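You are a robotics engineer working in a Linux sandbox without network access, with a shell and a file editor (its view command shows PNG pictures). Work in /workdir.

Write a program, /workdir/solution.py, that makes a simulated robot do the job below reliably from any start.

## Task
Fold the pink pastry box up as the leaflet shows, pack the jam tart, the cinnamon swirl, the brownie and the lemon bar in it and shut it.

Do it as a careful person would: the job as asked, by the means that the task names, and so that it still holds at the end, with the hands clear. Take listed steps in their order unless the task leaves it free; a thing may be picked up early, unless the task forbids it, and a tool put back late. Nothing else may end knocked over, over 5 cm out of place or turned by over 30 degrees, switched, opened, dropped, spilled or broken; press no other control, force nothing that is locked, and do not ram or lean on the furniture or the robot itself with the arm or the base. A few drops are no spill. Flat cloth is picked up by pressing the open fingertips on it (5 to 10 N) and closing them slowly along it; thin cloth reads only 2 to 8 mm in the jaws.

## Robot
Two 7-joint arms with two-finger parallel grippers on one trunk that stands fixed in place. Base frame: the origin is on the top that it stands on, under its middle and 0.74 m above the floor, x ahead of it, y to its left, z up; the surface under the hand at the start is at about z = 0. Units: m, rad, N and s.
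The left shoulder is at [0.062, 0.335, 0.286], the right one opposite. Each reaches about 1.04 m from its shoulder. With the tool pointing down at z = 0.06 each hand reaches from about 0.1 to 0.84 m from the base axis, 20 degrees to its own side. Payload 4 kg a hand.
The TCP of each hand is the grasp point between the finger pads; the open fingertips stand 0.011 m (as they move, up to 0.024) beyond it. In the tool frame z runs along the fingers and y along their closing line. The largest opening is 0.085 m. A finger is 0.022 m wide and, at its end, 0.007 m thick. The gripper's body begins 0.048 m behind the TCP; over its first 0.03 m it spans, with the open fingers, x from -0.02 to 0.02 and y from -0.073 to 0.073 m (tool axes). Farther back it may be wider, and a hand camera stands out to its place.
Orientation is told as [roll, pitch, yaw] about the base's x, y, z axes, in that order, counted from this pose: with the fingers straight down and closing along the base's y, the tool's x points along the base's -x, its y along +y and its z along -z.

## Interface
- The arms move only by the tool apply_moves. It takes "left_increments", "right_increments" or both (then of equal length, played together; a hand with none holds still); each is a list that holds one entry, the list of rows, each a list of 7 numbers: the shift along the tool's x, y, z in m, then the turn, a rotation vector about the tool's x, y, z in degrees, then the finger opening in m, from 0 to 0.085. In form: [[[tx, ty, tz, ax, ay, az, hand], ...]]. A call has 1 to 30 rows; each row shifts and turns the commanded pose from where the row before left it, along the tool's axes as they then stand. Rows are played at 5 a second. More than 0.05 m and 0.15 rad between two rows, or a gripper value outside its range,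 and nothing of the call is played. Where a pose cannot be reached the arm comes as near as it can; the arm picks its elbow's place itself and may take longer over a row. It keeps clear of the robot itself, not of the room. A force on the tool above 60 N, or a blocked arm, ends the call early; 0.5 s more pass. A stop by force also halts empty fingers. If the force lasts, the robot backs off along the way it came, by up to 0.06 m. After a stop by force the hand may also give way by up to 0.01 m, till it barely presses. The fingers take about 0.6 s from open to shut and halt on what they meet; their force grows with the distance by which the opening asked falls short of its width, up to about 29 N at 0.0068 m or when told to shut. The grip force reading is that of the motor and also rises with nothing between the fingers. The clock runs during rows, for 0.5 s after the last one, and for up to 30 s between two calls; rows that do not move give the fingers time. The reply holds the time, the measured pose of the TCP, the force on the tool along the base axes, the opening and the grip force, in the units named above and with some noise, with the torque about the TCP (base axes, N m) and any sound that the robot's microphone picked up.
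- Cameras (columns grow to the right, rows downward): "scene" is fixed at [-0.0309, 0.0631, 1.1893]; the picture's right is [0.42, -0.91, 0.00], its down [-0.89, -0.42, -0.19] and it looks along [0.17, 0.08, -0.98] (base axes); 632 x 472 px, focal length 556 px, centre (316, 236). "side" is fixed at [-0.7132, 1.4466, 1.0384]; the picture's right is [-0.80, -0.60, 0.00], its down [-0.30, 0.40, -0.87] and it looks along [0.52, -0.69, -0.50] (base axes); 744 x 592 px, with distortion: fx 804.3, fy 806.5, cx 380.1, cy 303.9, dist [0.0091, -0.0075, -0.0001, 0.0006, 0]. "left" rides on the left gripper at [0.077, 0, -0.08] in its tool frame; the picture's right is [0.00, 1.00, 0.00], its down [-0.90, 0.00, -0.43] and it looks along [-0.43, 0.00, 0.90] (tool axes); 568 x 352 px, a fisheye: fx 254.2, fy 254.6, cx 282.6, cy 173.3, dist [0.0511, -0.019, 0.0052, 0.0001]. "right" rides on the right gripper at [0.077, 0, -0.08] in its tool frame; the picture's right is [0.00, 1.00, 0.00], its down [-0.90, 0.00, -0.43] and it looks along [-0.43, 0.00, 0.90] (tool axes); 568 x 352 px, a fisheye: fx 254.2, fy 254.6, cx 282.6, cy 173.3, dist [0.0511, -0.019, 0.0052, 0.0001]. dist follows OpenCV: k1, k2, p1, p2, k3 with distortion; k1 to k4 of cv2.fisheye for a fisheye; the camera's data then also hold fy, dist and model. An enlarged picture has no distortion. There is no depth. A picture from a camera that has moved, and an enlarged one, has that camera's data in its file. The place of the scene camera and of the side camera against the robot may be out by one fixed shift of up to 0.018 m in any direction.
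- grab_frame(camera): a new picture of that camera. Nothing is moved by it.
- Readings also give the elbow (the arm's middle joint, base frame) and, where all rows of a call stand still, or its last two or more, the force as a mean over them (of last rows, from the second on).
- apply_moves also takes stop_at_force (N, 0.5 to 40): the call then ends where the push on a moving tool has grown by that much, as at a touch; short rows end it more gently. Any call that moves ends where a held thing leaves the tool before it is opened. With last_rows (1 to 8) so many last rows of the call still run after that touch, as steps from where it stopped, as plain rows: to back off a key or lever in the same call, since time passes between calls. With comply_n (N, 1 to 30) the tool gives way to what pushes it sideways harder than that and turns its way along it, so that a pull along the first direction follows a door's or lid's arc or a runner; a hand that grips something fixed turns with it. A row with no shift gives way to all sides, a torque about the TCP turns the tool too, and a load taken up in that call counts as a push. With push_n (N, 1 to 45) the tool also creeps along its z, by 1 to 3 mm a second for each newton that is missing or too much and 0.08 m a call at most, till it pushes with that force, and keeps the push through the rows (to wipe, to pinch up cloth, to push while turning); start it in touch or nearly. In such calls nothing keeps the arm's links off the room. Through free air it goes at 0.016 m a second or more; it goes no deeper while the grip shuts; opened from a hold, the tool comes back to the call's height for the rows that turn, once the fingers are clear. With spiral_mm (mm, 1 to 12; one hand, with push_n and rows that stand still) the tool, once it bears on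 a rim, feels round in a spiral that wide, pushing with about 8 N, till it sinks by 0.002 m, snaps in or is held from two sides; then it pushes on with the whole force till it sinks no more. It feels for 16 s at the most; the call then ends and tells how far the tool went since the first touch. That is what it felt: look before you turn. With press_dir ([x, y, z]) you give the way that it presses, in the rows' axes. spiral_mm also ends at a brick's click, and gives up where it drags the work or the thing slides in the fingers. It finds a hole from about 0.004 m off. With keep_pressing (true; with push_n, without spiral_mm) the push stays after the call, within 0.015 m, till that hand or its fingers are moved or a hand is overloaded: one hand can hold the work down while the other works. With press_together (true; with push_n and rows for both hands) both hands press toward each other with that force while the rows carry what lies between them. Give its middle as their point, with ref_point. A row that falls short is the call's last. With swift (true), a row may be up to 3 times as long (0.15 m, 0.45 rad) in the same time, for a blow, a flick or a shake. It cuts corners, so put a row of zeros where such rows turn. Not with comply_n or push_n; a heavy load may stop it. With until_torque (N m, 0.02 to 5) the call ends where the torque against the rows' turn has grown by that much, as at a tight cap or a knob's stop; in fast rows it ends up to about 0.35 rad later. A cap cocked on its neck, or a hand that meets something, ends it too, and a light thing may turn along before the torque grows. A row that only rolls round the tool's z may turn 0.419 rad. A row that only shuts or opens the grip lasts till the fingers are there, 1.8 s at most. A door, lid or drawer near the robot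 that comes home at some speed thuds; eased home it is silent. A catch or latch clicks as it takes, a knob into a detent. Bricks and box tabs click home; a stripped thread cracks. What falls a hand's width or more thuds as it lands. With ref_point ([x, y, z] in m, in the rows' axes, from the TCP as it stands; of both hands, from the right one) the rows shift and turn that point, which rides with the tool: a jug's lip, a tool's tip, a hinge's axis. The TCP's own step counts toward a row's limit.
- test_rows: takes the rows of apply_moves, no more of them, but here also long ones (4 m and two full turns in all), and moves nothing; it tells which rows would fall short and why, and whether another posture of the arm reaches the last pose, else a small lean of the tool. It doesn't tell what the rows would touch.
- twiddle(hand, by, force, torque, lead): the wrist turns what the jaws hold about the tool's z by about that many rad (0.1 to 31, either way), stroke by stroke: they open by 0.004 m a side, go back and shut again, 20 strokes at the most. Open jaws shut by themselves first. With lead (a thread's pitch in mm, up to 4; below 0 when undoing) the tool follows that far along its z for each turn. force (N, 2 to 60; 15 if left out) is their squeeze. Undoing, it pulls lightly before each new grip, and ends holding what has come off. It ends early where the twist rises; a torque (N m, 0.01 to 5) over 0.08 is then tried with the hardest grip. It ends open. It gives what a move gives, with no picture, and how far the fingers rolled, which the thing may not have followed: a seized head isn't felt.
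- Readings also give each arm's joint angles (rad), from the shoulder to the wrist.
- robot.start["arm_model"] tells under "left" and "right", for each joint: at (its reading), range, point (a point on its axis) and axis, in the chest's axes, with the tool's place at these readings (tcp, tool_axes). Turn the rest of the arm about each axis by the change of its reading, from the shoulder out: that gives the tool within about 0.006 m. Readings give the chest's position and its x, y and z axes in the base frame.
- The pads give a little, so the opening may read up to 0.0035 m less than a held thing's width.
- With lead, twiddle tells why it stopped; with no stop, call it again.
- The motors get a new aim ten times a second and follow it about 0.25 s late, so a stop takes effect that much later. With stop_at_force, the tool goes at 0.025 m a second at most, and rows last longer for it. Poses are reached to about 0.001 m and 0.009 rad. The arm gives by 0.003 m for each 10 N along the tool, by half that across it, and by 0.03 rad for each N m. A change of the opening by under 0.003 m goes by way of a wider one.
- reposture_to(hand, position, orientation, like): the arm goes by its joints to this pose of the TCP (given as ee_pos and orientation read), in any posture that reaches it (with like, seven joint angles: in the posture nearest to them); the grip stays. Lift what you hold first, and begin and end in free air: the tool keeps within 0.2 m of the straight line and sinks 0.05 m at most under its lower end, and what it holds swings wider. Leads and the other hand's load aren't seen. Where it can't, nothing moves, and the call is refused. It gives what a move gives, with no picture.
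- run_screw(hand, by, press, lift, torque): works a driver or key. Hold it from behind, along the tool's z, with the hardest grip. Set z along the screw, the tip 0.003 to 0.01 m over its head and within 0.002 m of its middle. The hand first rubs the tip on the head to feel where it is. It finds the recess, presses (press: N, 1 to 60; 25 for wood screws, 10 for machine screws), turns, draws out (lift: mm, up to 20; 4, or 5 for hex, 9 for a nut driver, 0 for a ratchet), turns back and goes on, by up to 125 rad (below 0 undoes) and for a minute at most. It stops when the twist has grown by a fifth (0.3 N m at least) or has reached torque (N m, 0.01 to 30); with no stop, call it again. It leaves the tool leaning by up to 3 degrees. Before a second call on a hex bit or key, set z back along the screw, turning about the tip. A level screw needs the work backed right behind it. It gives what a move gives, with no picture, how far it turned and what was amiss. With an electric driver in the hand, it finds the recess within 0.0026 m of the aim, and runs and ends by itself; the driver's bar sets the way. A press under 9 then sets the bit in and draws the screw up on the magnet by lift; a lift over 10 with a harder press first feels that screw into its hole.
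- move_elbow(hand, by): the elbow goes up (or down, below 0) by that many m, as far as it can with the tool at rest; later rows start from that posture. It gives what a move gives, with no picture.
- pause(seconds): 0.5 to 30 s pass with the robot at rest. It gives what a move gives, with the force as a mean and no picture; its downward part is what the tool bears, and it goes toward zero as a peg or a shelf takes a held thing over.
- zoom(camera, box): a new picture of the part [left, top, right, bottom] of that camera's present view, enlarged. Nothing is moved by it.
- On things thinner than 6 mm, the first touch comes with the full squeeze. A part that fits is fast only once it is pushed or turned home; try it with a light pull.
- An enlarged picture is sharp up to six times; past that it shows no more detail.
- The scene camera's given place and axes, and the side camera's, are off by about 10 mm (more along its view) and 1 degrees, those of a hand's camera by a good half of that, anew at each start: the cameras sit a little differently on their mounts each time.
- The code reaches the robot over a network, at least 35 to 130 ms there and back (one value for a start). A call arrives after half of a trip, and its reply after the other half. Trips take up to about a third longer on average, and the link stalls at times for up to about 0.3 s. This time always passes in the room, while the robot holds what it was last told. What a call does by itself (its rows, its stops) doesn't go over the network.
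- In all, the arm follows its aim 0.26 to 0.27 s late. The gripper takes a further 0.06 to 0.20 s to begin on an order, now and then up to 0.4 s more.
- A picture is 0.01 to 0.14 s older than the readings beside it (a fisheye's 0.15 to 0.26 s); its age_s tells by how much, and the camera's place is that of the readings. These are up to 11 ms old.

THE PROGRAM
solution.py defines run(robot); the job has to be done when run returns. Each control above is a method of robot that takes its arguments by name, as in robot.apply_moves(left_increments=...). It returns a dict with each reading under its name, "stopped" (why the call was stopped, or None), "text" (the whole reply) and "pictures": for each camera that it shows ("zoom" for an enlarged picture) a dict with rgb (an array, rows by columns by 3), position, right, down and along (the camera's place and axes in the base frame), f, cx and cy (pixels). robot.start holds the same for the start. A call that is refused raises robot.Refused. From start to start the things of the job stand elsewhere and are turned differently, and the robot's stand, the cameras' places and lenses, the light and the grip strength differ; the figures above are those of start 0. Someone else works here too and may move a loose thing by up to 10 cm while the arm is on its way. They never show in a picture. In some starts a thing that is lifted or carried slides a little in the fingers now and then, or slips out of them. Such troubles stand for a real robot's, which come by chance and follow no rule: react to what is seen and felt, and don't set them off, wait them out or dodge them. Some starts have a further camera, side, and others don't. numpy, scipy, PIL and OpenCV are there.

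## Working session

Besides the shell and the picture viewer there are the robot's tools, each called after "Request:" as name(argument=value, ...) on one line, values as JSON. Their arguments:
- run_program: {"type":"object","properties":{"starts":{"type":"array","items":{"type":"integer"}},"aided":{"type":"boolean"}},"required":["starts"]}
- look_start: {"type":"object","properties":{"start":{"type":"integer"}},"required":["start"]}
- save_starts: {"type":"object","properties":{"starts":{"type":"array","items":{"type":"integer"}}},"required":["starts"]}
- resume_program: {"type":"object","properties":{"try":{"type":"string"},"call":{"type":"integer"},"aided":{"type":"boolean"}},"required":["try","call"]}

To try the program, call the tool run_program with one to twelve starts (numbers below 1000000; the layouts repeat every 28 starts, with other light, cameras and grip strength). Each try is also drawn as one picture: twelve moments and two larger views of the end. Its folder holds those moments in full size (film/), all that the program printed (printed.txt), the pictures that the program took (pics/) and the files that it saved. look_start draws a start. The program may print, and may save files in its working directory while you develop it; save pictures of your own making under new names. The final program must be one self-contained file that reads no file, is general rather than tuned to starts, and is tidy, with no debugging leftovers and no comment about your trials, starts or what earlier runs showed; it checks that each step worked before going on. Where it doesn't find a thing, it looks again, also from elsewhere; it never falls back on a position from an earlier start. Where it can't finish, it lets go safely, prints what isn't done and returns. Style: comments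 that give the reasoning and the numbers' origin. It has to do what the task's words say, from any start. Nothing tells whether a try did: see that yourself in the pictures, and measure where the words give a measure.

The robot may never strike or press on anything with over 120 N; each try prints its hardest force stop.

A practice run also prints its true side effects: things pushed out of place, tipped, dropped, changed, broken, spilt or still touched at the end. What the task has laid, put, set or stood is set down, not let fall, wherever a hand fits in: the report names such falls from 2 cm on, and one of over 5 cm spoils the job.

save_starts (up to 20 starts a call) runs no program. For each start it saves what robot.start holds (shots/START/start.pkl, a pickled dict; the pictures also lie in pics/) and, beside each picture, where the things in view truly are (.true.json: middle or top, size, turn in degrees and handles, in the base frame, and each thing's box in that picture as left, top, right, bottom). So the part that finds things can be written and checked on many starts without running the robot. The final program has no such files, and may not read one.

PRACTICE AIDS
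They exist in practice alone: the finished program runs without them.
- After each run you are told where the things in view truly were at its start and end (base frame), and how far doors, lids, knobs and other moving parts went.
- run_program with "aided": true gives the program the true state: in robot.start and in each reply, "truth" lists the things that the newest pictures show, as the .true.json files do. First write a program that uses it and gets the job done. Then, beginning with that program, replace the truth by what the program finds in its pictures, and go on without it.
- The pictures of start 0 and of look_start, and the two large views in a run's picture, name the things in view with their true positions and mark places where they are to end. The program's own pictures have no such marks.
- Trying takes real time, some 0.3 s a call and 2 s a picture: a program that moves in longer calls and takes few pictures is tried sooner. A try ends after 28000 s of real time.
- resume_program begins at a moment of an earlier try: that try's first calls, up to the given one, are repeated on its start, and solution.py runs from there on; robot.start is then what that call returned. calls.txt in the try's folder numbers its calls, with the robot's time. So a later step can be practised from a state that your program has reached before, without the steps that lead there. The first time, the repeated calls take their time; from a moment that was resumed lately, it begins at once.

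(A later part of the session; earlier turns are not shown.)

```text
truly, at the start (base frame, m): pink pastry box middle [0.216, 0.207, 0.001], turned -114.0 degrees; jam tart middle [0.26, -0.117, 0.017], turned 136.0 degrees; pink pastry box inside top [0.217, 0.207, 0.002], turned -114.0 degrees; cinnamon swirl middle [0.197, -0.061, 0.017], turned 176.0 degrees; brownie middle [0.193, -0.182, 0.017], turned 144.0 degrees; lemon bar middle [0.132, -0.126, 0.017], turned 56.0 degrees; pink pastry box lid middle [0.385, 0.133, 0.001], turned to 0.0 degrees (shut 90.0, open 0.0); pink pastry box left lid wing middle [0.427, 0.222, 0.001], turned to 0.0 degrees (shut 90.0, open 0.0); pink pastry box lid flap middle [0.464, 0.098, 0.001], turned to 0.0 degrees (shut 90.0, open 0.0); pink pastry box back wall middle [0.302, 0.169, 0.001], turned to -0.0 degrees (shut 90.0, open 0.0); pink pastry box left back ear middle [0.345, 0.268, 0.001], turned to 0.0 degrees (shut 90.0, open 0.0); pink pastry box right lid wing middle [0.349, 0.042, 0.001], turned to 0.0 degrees (shut 90.0, open 0.0); pink pastry box right back ear middle [0.258, 0.071, 0.001], turned to 0.0 degrees (shut 90.0, open 0.0); pink pastry box left side middle [0.259, 0.306, 0.001], turned to -0.0 degrees (shut 90.0, open 0.0); serving slate middle [0.196, -0.122, 0.004], turned 136.0 degrees; pink pastry box right side middle [0.172, 0.108, 0.001], turned to -0.0 degrees (shut 90.0, open 0.0)
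truly, at the end (base frame, m): pink pastry box middle [0.415, 0.072, 0.001], turned -177.0 degrees; jam tart middle [0.379, 0.04, 0.011], turned -105.0 degrees; cinnamon swirl middle [0.438, 0.042, 0.011], turned 95.0 degrees; brownie middle [0.449, 0.089, 0.011], turned 166.0 degrees; lemon bar middle [0.387, 0.089, 0.011], turned -19.0 degrees; pink pastry box wall top middle [0.412, 0.137, 0.055], turned to 88.5 degrees (shut 90.0, open 0.0); pink pastry box lid flap middle [0.412, 0.13, 0.031], turned to 87.2 degrees (shut 90.0, open 0.0); pink pastry box front wall middle [0.411, 0.139, 0.028], turned to 89.5 degrees (shut 90.0, open 0.0); pink pastry box inner wall middle [0.412, 0.134, 0.029], turned to 90.7 degrees (shut 90.0, open 0.0); pink pastry box lid middle [0.416, 0.066, 0.054], turned to 92.7 degrees (shut 90.0, open 0.0); pink pastry box right front ear middle [0.36, 0.133, 0.028], turned to 89.6 degrees (shut 90.0, open 0.0); pink pastry box left front ear middle [0.463, 0.14, 0.028], turned to 89.6 degrees (shut 90.0, open 0.0); pink pastry box right side middle [0.334, 0.067, 0.028], turned to 89.7 degrees (shut 90.0, open 0.0); pink pastry box right back ear middle [0.367, 0.004, 0.028], turned to 89.5 degrees (shut 90.0, open 0.0); pink pastry box left lid wing middle [0.493, 0.074, 0.034], turned to 89.8 degrees (shut 90.0, open 0.0); pink pastry box back wall middle [0.42, 0.004, 0.028], turned to 87.8 degrees (shut 90.0, open 0.0)
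truly, parts that move: pink pastry box lid turns from 90 (shut) to 0 (open) degrees: 0 at the start, -0.6 to 92.8 on the way, 92.7 at the end; pink pastry box left lid wing turns from 90 (shut) to 0 (open) degrees: 0 at the start, 0 to 153 on the way, 89.8 at the end; pink pastry box lid flap turns from 90 (shut) to 0 (open) degrees: 0 at the start, -1.8 to 118.3 on the way, 87.2 at the end; pink pastry box back wall turns from 90 (shut) to 0 (open) degrees: -0 at the start, -0.2 to 90.5 on the way, 87.8 at the end; pink pastry box left back ear turns from 90 (shut) to 0 (open) degrees: 0 at the start, -16.7 to 151.8 on the way, 89.5 at the end; pink pastry box right lid wing turns from 90 (shut) to 0 (open) degrees: 0 at the start, 0 to 151.8 on the way, 89.3 at the end; pink pastry box right back ear turns from 90 (shut) to 0 (open) degrees: 0 at the start, -22.6 to 151.6 on the way, 89.5 at the end; pink pastry box left side turns from 90 (shut) to 0 (open) degrees: -0 at the start, -0 to 145.2 on the way, 89.8 at the end
The box is folded, packed and shut.
```

```bash
cd /workdir && cmp solution.py dev/solution_077.py && echo same && ls runs | tail -30 && ls runs/078_start352 runs/078_start352/pics | head -120
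```

```text
same
075_start330
076_start307
076_start313
076_start317
076_start328
076_start330
077_start336
077_start337
077_start338
077_start339
077_start340
077_start341
077_start342
077_start343
077_start344
077_start345
077_start346
077_start347
078_start348
078_start349
078_start350
078_start351
078_start352
078_start353
078_start354
078_start355
078_start356
078_start357
078_start358
078_start359
runs/078_start352:
calls.txt
film
film.png
pics
printed.txt
solution.py

runs/078_start352/pics:
000_left.json
000_left.png
000_right.json
000_right.png
000_scene.json
000_scene.png
000_side.json
000_side.png
005_right.json
005_right.png
007_left.json
007_left.png
010_right.json
010_right.png
012_right.json
012_right.png
015_left.json
015_left.png
017_left.json
017_left.png
021_right.json
021_right.png
022_left.json
022_left.png
027_right.json
027_right.png
029_left.json
029_left.png
056_left.json
056_left.png
060_left.json
060_left.png
070_left.json
070_left.png
074_right.json
074_right.png
075_left.json
075_left.png
080_right.json
080_right.png
081_left.json
081_left.png
103_left.json
103_left.png
107_left.json
107_left.png
115_left.json
115_left.png
119_right.json
119_right.png
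120_left.json
120_left.png
125_right.json
125_right.png
126_left.json
126_left.png
140_right.json
140_right.png
144_left.json
144_left.png
151_left.json
151_left.png
155_right.json
155_right.png
156_left.json
156_left.png
160_right.json
160_right.png
161_left.json
161_left.png
174_right.json
174_right.png
180_left.json
180_left.png
187_left.json
187_left.png
192_right.json
192_right.png
193_left.json
193_left.png
197_right.json
197_right.png
198_left.json
198_left.png
224_right.json
224_right.png
228_right.json
228_right.png
229_left.json
229_left.png
234_right.json
234_right.png
235_left.json
235_left.png
268_right.json
268_right.png
272_left.json
272_left.png
273_right.json
273_right.png
277_left.json
277_left.png
278_right.json
278_right.png
290_left.json
290_left.png
295_right.json
295_right.png
302_right.json
302_right.png
306_left.json
```

```bash
cd /workdir && for s in 348 349 350 351 352 353 354 355 356 357 358 359; do echo "== $s"; cat runs/078_start$s/printed.txt; done; cat dev/mont.py
```

```text
== 348
The box is folded, packed and shut.
== 349
While trying to raise the back wall: the right hand met something.
The box is folded, packed and shut.
== 350
The box is folded, packed and shut.
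== 351
The box is folded, packed and shut.
== 352
While trying to pack the pastries: the lemon bar is not between the fingers.
The box is folded, packed and shut.
== 353
The box is folded, packed and shut.
== 354
The box is folded, packed and shut.
== 355
The box is folded, packed and shut.
== 356
The box is folded, packed and shut.
== 357
While trying to lock the inner wall: the right hand met something.
While trying to pack the pastries: the lemon bar is not between the fingers.
The box is folded, packed and shut.
== 358
The box is folded, packed and shut.
== 359
The box is folded, packed and shut.
import sys,cv2,numpy as np,glob,os
# usage: mont.py cols width files...
cols=int(sys.argv[1]);w=int(sys.argv[2]);fs=sys.argv[3:]
ims=[]
for f in fs:
    im=cv2.imread(f);im=cv2.resize(im,(w,int(im.shape[0]*w/im.shape[1])),interpolation=cv2.INTER_AREA)
    cv2.putText(im,os.path.basename(f)[:-4],(3,16),0,0.55,(0,255,255),2);ims.append(im)
h=max(i.shape[0] for i in ims);rows=(len(ims)+cols-1)//cols
W=np.zeros((rows*h,cols*w,3),'u1')
for i,im in enumerate(ims): W[i//cols*h:i//cols*h+im.shape[0],i%cols*w:i%cols*w+w]=im
cv2.imwrite('/tmp/v.png',W)
```

```bash
cd /workdir && for s in 352 353 354; do echo "== $s"; ls runs/078_start$s/pics/*.png | xargs -n1 basename | tail -32 | tr '\n' ' '; echo; ls runs/078_start$s/film; done; grep -n -i "stop\|60 N\|force" runs/078_start349/calls.txt | head -20; head -5 runs/078_start349/calls.txt
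```

```text
== 352
468_right.png 469_left.png 489_left.png 494_right.png 502_right.png 507_right.png 508_left.png 512_right.png 513_left.png 524_left.png 526_right.png 535_right.png 541_right.png 543_right.png 551_left.png 553_right.png 556_right.png 565_right.png 571_right.png 573_right.png 581_right.png 588_right.png 590_right.png 597_right.png 603_right.png 607_left.png 616_left.png 619_right.png 620_left.png 624_right.png 625_left.png 644_left.png 
00_0s.png
01_48s.png
02_89s.png
03_137s.png
04_206s.png
05_299s.png
06_382s.png
07_546s.png
08_754s.png
09_941s.png
10_1103s.png
11_1288s.png
== 353
440_left.png 443_right.png 444_left.png 449_right.png 450_left.png 469_left.png 471_left.png 478_left.png 482_right.png 483_left.png 487_right.png 488_left.png 500_left.png 503_right.png 510_right.png 516_right.png 518_right.png 526_right.png 532_right.png 537_left.png 544_left.png 550_left.png 553_left.png 560_left.png 566_left.png 570_right.png 577_right.png 583_left.png 584_right.png 588_left.png 589_right.png 610_right.png 
00_0s.png
01_47s.png
02_87s.png
03_133s.png
04_200s.png
05_284s.png
06_410s.png
07_576s.png
08_793s.png
09_929s.png
10_1089s.png
11_1214s.png
== 354
418_left.png 423_right.png 424_left.png 428_right.png 429_left.png 448_left.png 450_left.png 458_left.png 461_right.png 462_left.png 466_right.png 467_left.png 478_left.png 483_left.png 490_left.png 496_left.png 498_left.png 506_left.png 512_left.png 514_left.png 521_left.png 527_left.png 529_left.png 536_left.png 543_left.png 549_right.png 556_right.png 559_left.png 560_right.png 564_left.png 565_right.png 585_left.png 
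00_0s.png
01_50s.png
02_95s.png
03_121s.png
04_179s.png
05_271s.png
06_377s.png
07_527s.png
08_731s.png
09_863s.png
10_1011s.png
11_1172s.png
1 1.6 s apply_moves
2 2.8 s apply_moves
3 5.8 s apply_moves
4 5.9 s grab_frame
5 7.7 s apply_moves
```

```bash
cd /workdir && python3 dev/mont.py 3 568 runs/078_start352/pics/{597_right,603_right,607_left}.png runs/078_start353/pics/{560_left,566_left,570_right}.png runs/078_start354/pics/{536_left,543_left,549_right}.png
```

```text
(no output)
```

View /tmp/v.png

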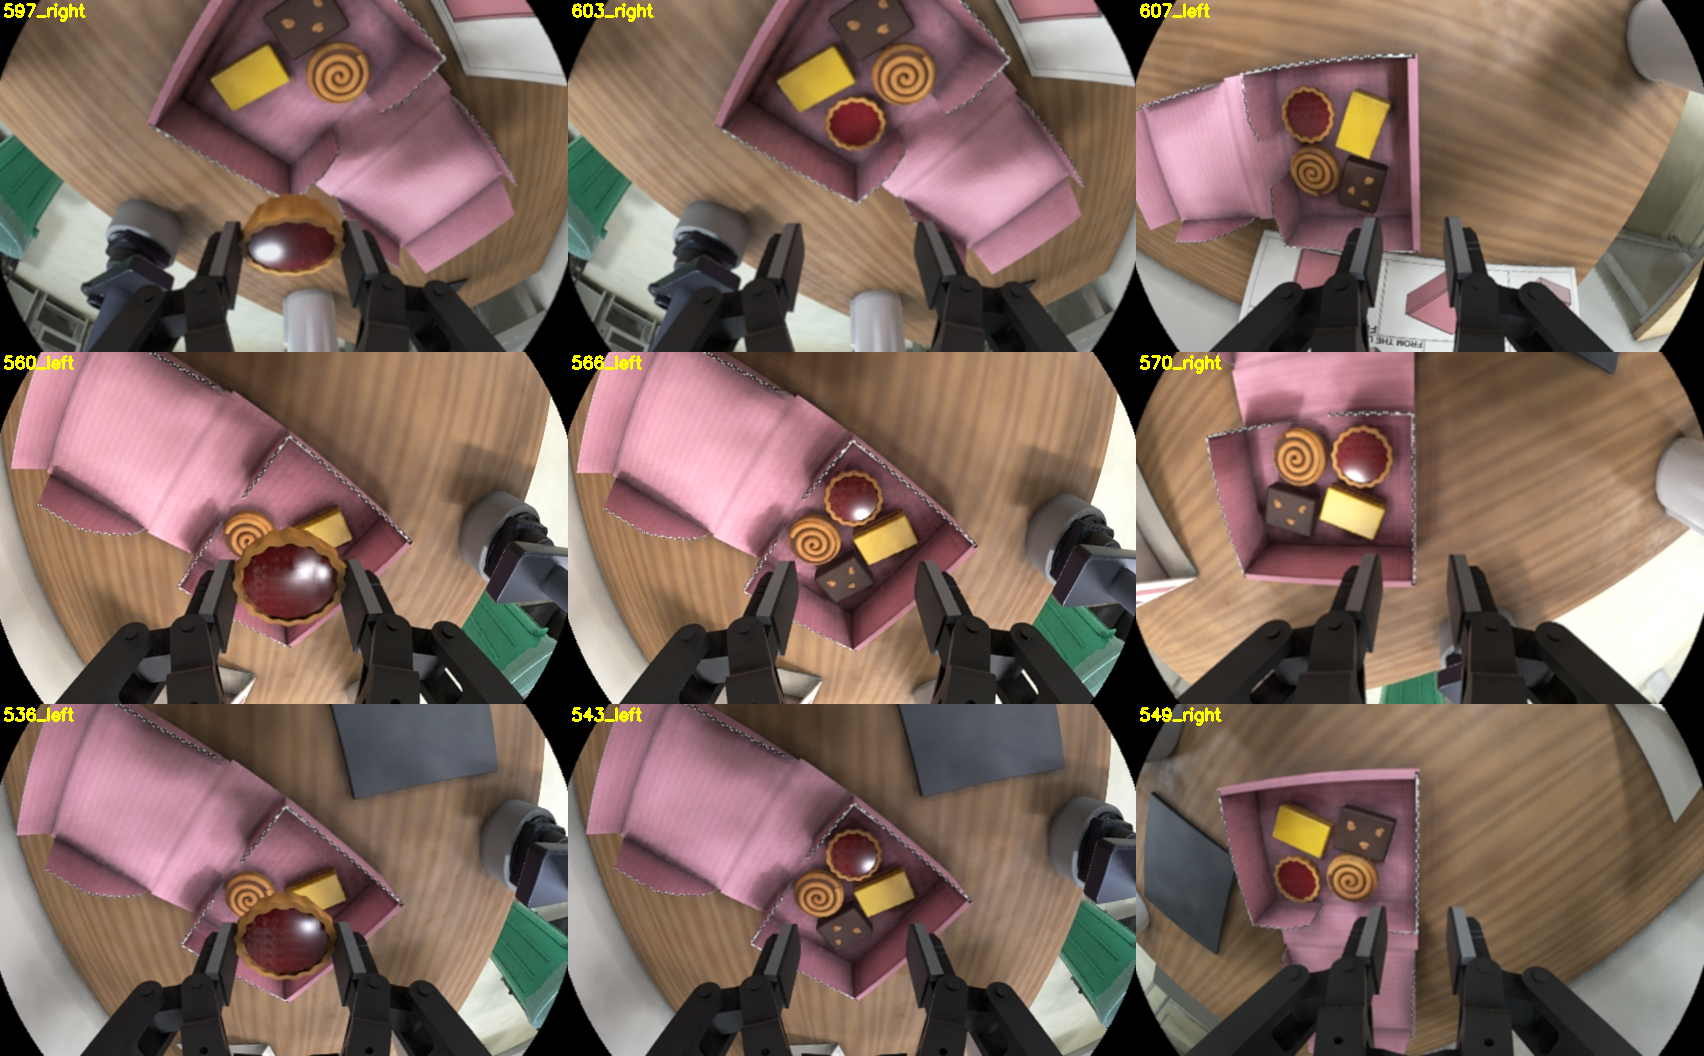

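```bash
cd /workdir && fs=""; for s in 348 349 350 351 352 353 354 355 356 357 358 359; do f=$(ls runs/078_start$s/pics/*.png | tail -1); cp $f /tmp/e_$s.png; fs="$fs /tmp/e_$s.png"; done; python3 dev/mont.py 4 450 $fs
```

```text
(no output)
```

View /tmp/v.png

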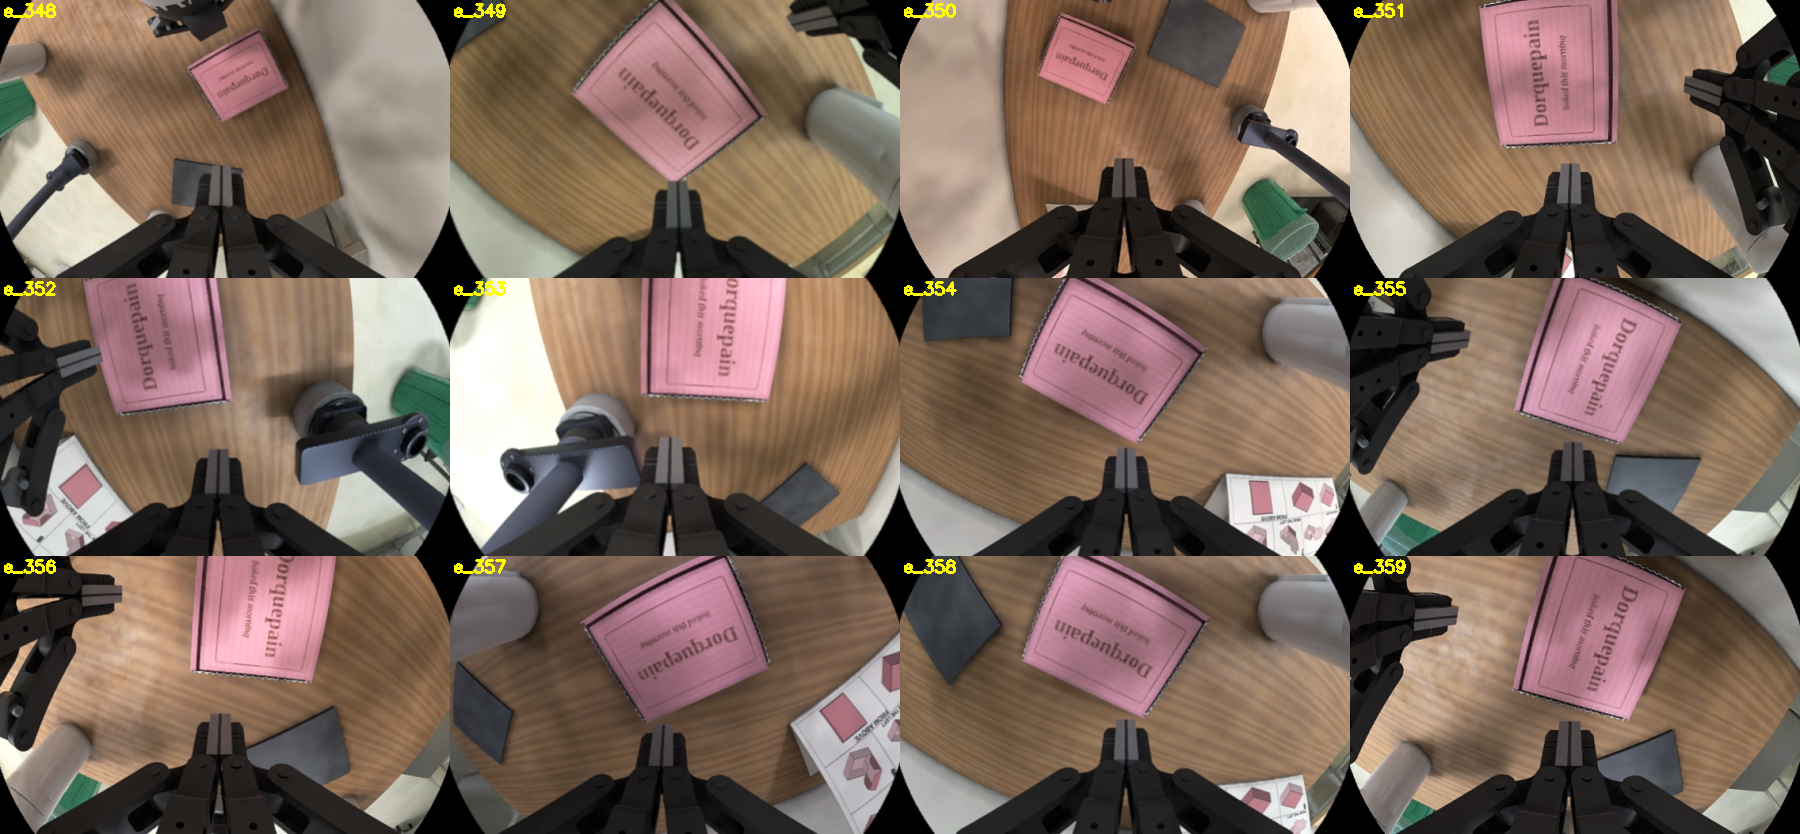

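```bash
cd /workdir && ls src; wc -l src/*; grep -n "raise the back wall" -n solution.py; grep -n "met something" solution.py; ls runs/078_start349/pics/*.png | xargs -n1 basename | tr '\n' ' '; awk '{print $4}' runs/078_start349/calls.txt | sort | uniq -c
```

```text
a_geo.py
b_view.py
c_room.py
d_arm.py
e_plan.py
f_folds.py
g_job.py
   206 src/a_geo.py
   317 src/b_view.py
   160 src/c_room.py
   297 src/d_arm.py
   394 src/e_plan.py
   403 src/f_folds.py
   441 src/g_job.py
  2218 total
1774:            ("raise the back wall", [RaiseBack(holds_at((0, 0), (-25, 0), (25, 0)), 90, 0, 38)]),
913:            raise Trouble(f"the {self.side} hand met something")
000_left.png 000_right.png 000_scene.png 000_side.png 005_right.png 007_left.png 010_right.png 012_right.png 015_left.png 017_left.png 022_right.png 023_left.png 028_right.png 029_left.png 053_left.png 058_left.png 067_left.png 078_left.png 079_right.png 083_left.png 084_right.png 108_right.png 114_left.png 122_left.png 129_left.png 130_right.png 134_left.png 135_right.png 148_left.png 153_left.png 154_right.png 158_left.png 159_right.png 172_left.png 175_left.png 176_right.png 181_left.png 182_right.png 208_left.png 211_left.png 212_right.png 216_left.png 217_right.png 250_left.png 257_right.png 258_left.png 262_right.png 263_left.png 274_right.png 281_left.png 282_right.png 286_left.png 287_right.png 300_right.png 305_left.png 312_left.png 315_right.png 316_left.png 321_right.png 322_left.png 341_right.png 344_right.png 345_left.png 349_right.png 350_left.png 359_left.png 362_left.png 365_right.png 366_left.png 370_right.png 371_left.png 395_left.png 397_left.png 405_left.png 411_left.png 412_right.png 416_left.png 417_right.png 437_right.png 443_left.png 450_left.png 453_right.png 454_left.png 458_right.png 459_left.png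 478_left.png 481_left.png 489_left.png 496_left.png 497_right.png 501_left.png 502_right.png 513_right.png 515_right.png 522_right.png 531_right.png 536_left.png 544_left.png 550_left.png 553_left.png 560_left.png 566_left.png 569_left.png 576_left.png 582_left.png 584_left.png 591_left.png 598_left.png 599_right.png 603_left.png 604_right.png 623_left.png     406 apply_moves
    108 grab_frame
     16 move_elbow
     14 pause
     10 reposture_to
     15 test_rows
```

```bash
cd /workdir && cat src/d_arm.py
```

```text
# ---------------------------------------------------------------------------- the arms

# A hand's pose is six numbers: the TCP; the way it faces, which is away from its camera; how
# far it leans back, toward the camera; and the opening of its fingers.
X, Y, Z, YAW, LEAN, GRIP = range(6)
FINGER_HALF_WIDTH = 11.0
UPPER_ARM, FOREARM, WRIST_TO_TCP = 421.0, 314.0, 310.0   # from the robot's arm model
SHOULDER_RADIUS = 72.0

# The hand as balls, from its outline in pictures: x, y and z in the tool frame, the radius, and
# how far y grows with the opening.
HAND_BALLS = np.array(
    [(0, side * y, z, radius, side * share) for side in (1, -1) for y, z, radius, share in
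     ((2, 11, 13, 0.5), (16, -21, 16, 0.35), (30, -41, 18, 0.3), (44, -63, 19, 0.14), (26, -85, 22, 0))]
    + [(x, y, z, radius, 0) for x, y, z, radius in
       ((-32, 0, -102, 25), (77, 0, -99, 24), (50, 22, -151, 31), (50, -22, -151, 31), (0, 0, -130, 41),
        (0, 0, -170, 41), (0, 0, -210, 42), (0, 0, -250, 46), (0, 0, -WRIST_TO_TCP, 58))])
HAND = slice(0, len(HAND_BALLS))
LINKS = slice(len(HAND_BALLS), None)
ELBOW = len(HAND_BALLS) + 2
RADII = np.concatenate([HAND_BALLS[:, 3], [52, 52, 62, 58, 58, 58]])


def overhang(grip):
    """How far the fingertips stand beyond the TCP: they swing on an arc, from 24 shut to 11."""
    return 24 - 53 * (1 - np.sqrt(1 - (np.maximum(grip / 2 - 5, 0) / 57) ** 2))


def tool_axes(poses):
    """The tool's x, y and z as the columns of a matrix."""
    (c, s), (upright, tilt) = (np.moveaxis(heading(poses[..., k]), -1, 0) for k in (YAW, LEAN))
    rows = [(-c * upright, -s, c * tilt), (-s * upright, c, s * tilt), (-tilt, 0 * c, -upright)]
    return np.stack([np.stack(row, -1) for row in rows], -2)


def fingertip(point, face, lean=0, grip=0, ahead=0):
    """The pose that has the fingers' end at point, or a spot so far ahead of its middle."""
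    pose = np.array([*point, face, lean, grip], float)
    pose[:3] -= tool_axes(pose) @ (-ahead, 0, overhang(grip))
    return pose


def front_edge(point, face, lean=0):
    return fingertip(point, face, lean, ahead=FINGER_HALF_WIDTH)


def changed(poses, index, value):
    poses = np.array(poses, float)
    poses[..., index] = value
    return poses


def in_base(poses, place):
    """Poses told in the box frame, for a box that stands at place."""
    out = placed(poses, place)
    out[..., YAW] += np.asarray(place)[..., 2]
    return out


def flipped(poses):
    """The same fingers in the same place, with the camera on their other side."""
    return np.asarray(poses) * [1, 1, 1, 1, -1, 1] + [0, 0, 0, 180, 0, 0]


def hand_balls(poses):
    centres = HAND_BALLS[:, :3] + (poses[..., GRIP, None] * HAND_BALLS[:, 4])[..., None] * [0, 1, 0]
    return poses[..., None, :3] + centres @ np.swapaxes(tool_axes(poses), -1, -2)


def gap_between(balls, others, part=slice(None)):
    """The least gap between a part of one arm and the other; the links may be left out of both."""
    radii = RADII[:balls.shape[-2]]
    apart = length(balls[..., part, None, :] - others[..., None, :, :])
    return (apart - radii[part, None] - radii).min((-2, -1))


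class Link:
    """The robot, with its latest readings and a count of the clicks that it has heard."""

    def __init__(self, robot):
        self.robot, self.readings, self.clicks = robot, robot.start, 0

    def call(self, control, **arguments):
        try:
            reply = getattr(self.robot, control)(**arguments)
        except self.robot.Refused as refusal:
            raise Trouble(f"{control} was refused: {refusal}") from refusal
        if "left_ee_pos" in reply:
            self.readings = reply
        self.clicks += str(reply.get("heard", "")).count("click")
        return reply

    def wait(self, seconds):
        self.call("pause", seconds=seconds)


class Arm:
    """One arm. Its yaw is kept unwrapped, because the last joint cannot go all the way round."""

    def __init__(self, link, side):
        self.link, self.side, self.shoulder = link, side, SHOULDERS[side]
        self.pose = np.append(1000 * self.read("ee_pos"), [0, 0, min(85, 1000 * self.read("gripper_width"))])
        roll = np.degrees(self.read("joint angles")[6]) * (1 if side == "right" else -1)
        self.pose[YAW] = bearing(self.pose[:3] - self.shoulder) + 180 + roll
        self.load = None   # the pastry that it holds
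        # A camera whose picture is mostly pure white or black is of no use.
        grey = np.asarray(link.readings["pictures"][side]["rgb"]).mean(-1)
        self.sighted = ((grey > 20) & (grey < 245)).mean() > 0.4
        self.sync()

    def read(self, key):
        return np.array(self.link.readings[f"{self.side}_{key}"], float)

    def sync(self):
        """Take the measured pose for the commanded one. Rows are relative, so the two drift
        apart through stops and pushes; in free air and at rest this makes rows exact again."""
        angles = self.read("orientation")
        self.axes = Rotation.from_euler("xyz", angles).as_matrix() * [-1, 1, -1]
        yaw = self.pose[YAW] + wrap(np.degrees(angles[2]) - self.pose[YAW])
        self.pose = np.array([*1000 * self.read("ee_pos"), yaw, -np.degrees(angles[1]), self.pose[GRIP]])

    def tip(self, ahead=0):
        """Where the fingers' end is, as measured."""
        return 1000 * self.read("ee_pos") + self.axes @ (-ahead, 0, overhang(self.pose[GRIP]))

    def jaws(self):
        return 1000 * float(self.read("gripper_width"))

    # -- the arm's shape and limits

    def to_wrist(self, poses):
        return poses[..., :3] - WRIST_TO_TCP * tool_axes(poses)[..., 2] - self.shoulder

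    def roll(self, poses):
        """The yaw counted from the arm's own direction; the last joint spans 5 to 355 of it."""
        return poses[..., YAW] - bearing(self.to_wrist(poses))

    def wound(self, poses):
        """A run of poses, turned by as many full turns as bring its first into the joint's range."""
        poses = np.array(poses, float)
        poses[..., YAW] -= 360 * np.floor(self.roll(poses[..., :1, :]) / 360)
        return poses

    def balls(self, poses, elbow=None):
        """Centres of the balls that cover hand and arm; the elbow as high as it goes, if not given."""
        hand = hand_balls(poses)
        wrist = hand[..., -1, :]
        if elbow is None:
            span = length(wrist - self.shoulder)[..., None]
            way = (wrist - self.shoulder) / span
            along = np.minimum((span ** 2 + UPPER_ARM ** 2 - FOREARM ** 2) / (2 * span), UPPER_ARM)
            upward = UP - way * way[..., 2:]
            upward /= length(upward)[..., None]
            elbow = self.shoulder + along * way + np.sqrt(UPPER_ARM ** 2 - along ** 2) * upward
        links = [wrist + t * (elbow - wrist) for t in (0.35, 0.67, 1)]
        links += [elbow + t * (self.shoulder - elbow) for t in (0.22, 0.44, 0.66)]
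        return np.concatenate([hand, np.stack(links, -2)], -2)

    def present_balls(self):
        return self.balls(self.pose, 1000 * self.read("elbow"))

    def slack(self, poses, room, over_slate=False):
        """What is left, in mm or degrees, of reach, of roll and of the gap to the room. The
        elbow's stops keep the wrist 245 to 735 from the shoulder. The robot steers its links
        round its own body, so for that only the hand is tested."""
        span, roll, balls = length(self.to_wrist(poses)), self.roll(poses), self.balls(poses)
        gaps = [(gap - RADII)[..., slice(None) if kind in ("wall", "clutter") else HAND].min(-1)
                for kind, gap in room.gaps(balls) if not (over_slate and kind == "slate")]
        gaps += [(length(balls - shoulder) - RADII - SHOULDER_RADIUS)[..., HAND].min(-1)
                 for shoulder in SHOULDERS.values()]
        return np.stack([np.minimum(span - 252, 722 - span), np.minimum(roll - 15, 345 - roll),
                         np.min(gaps, 0) - 5], -1)

    # -- moving

    def rows(self, poses):
        rows, place, axes = [], self.pose[:3], self.axes
        for pose, after in zip(poses, tool_axes(np.array(poses))):
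            turn = np.degrees(Rotation.from_matrix(axes.T @ after).as_rotvec())
            rows.append([*((pose[:3] - place) @ axes / 1000).tolist(), *turn.tolist(), float(pose[GRIP]) / 1000])
            place, axes = pose[:3], after
        return {f"{self.side}_increments": [rows]}

    def reaches(self, poses):
        """Ask the robot, which knows its joints and its body better than the balls here do."""
        return "every row is in reach" in self.link.call("test_rows", **self.rows(poses))["text"]

    def line(self, poses, step):
        """Rows' worth of poses along straight lines through poses, each turned the short way."""
        path = [self.pose]
        for pose in poses:
            start, move = path[-1], pose - path[-1]
            move[YAW] = wrap(move[YAW])
            count = int(np.ceil(max(length(move[:3]) / step, length(move[3:5]) / 7.5, 1e-6)))
            path += [start + move * k / count for k in range(1, count + 1)]
        return path[1:]

    def play(self, path, push=None, **options):
        """Play one pose a row, pushing with the force vector push. False if a force stopped it."""
        while path:
            part, path = path[:30], path[30:]
            if push is not None:
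                options.update(push_n=float(length(push)), press_dir=(push @ self.axes / length(push)).tolist())
            reply = self.link.call("apply_moves", **self.rows(part), **options)
            self.pose, self.axes = np.array(part[-1]), tool_axes(part[-1])
            short, stop = "out of reach" in reply["text"], reply["stopped"]
            if short or stop or push is not None:
                self.pose[YAW] = part[len(part) // 2][YAW]
                self.sync()
            if short:
                raise OutOfReach(f"the {self.side} arm fell short")
            emptied = re.search(r"row (\d+).*left the tool", stop or "")
            if self.load and (emptied or self.jaws() < self.pose[GRIP] + 1):
                self.unload()
                raise Trouble(f"the pastry has slipped out of the {self.side} hand")
            if emptied:
                # The robot also says so when both fingertips come off card that they only touched.
                path = self.line([part[max(int(emptied[1]), 1) - 1]], 48) + part[int(emptied[1]):] + path
            elif stop:
                return False
        return True

    def go(self, *poses, step=48, guard=None, settle=False):
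        """Move through poses. With guard, a push of so many newtons is taken for a mishap."""
        path = self.line(poses, step)
        path += path[-1:] * (2 if settle else 0)
        if not self.play(path, **({"stop_at_force": guard} if guard else {})):
            raise Trouble(f"the {self.side} hand met something")
        if settle:
            self.sync()

    def feel(self, shift, force):
        """Creep along shift, at 10 mm a second; True if the hand was stopped by force."""
        return not self.play(self.line([self.pose + np.append(shift, [0, 0, 0])], 2), stop_at_force=force)

    def touch_down(self, height):
        """Land the fingertip on a surface at about that height. So light a threshold is now and
        then tripped by noise; a real obstacle trips it again in the same place."""
        for _ in range(5):
            self.feel(UP * (height - 4 - self.tip()[2]), 3)
            lowest = min(self.tip(side * FINGER_HALF_WIDTH)[2] for side in (-1, 1))
            if lowest < height + 1:
                return
        if lowest > height + 3:
            raise Trouble(f"the {self.side} hand landed on something")

    def press(self, force, keep=False):
        if not self.play([self.pose] * 6, push=-force * UP, **({"keep_pressing": True} if keep else {})):
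            raise Trouble(f"the {self.side} hand was overloaded")

    def set_jaws(self, grip):
        self.play([changed(self.pose, GRIP, grip)])

    def unload(self):
        """The pastry leaves the hand, and will be found about here."""
        self.load.place[:2], self.load = self.pose[:2], None

    def straighten(self, roomy):
        """The plans count on a high elbow, but the robot lets it drift sideways until a joint meets
        its end. The first and third joints also get wound against each other, and the wrist flips.
        Only a move by the joints undoes that, and it needs room, as it may swing the hand."""
        if self.balls(self.pose)[ELBOW, Z] - 1000 * self.read("elbow")[Z] > 12:
            self.link.call("move_elbow", hand=self.side, by=0.4)
        joints = np.degrees(self.read("joint angles"))
        if roomy and (abs(joints[2]) > 20 or joints[5] < 0):
            sense = 1 if self.side == "right" else -1
            like = [sense * bearing(self.to_wrist(self.pose)), 10, 0, 100, 0, 70, sense * (self.roll(self.pose) - 180)]
            with contextlib.suppress(Trouble):
                self.link.call("reposture_to", hand=self.side, position=self.read("ee_pos").tolist(),
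                               orientation=self.read("orientation").tolist(), like=np.radians(like).tolist())
        self.sync()

    def rise(self, height):
        """Go straight up."""
        self.go(changed(self.pose, Z, max(height, self.pose[Z])), settle=True)

    def work_free(self, height):
        """Go up after a mishap. An elbow that has drifted under the robot's head, or under the other
        arm, bars the straight way; the hand then takes the steepest way that is open, in short steps."""
        with contextlib.suppress(OutOfReach):
            return self.rise(height)
        home = bearing(self.shoulder - self.pose[:3])
        steps = [(0, 0, 40, 0, 0, 0)]
        steps += [(*(aside * heading(home + turn)), up, 0, 0, 0) for aside, up in 40 * heading(np.array([60, 35, 10]))
                  for turn in (0, 45, -45, 90, -90, 135, -135, 180)]
        while self.pose[Z] < height:
            goal = next((goal for goal in self.pose + steps if self.reaches(self.line([goal], 8))), None)
            if goal is None:
                raise OutOfReach(f"the {self.side} arm is hemmed in")
            self.go(goal, step=8, guard=10, settle=True)

    def sink(self, pose):
        """Come down on a pose, feeling the way from where the box's walls end."""
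        self.go(changed(pose, Z, max(pose[Z] + 15, 95)), settle=True)
        self.go(pose, step=5, guard=10)
```

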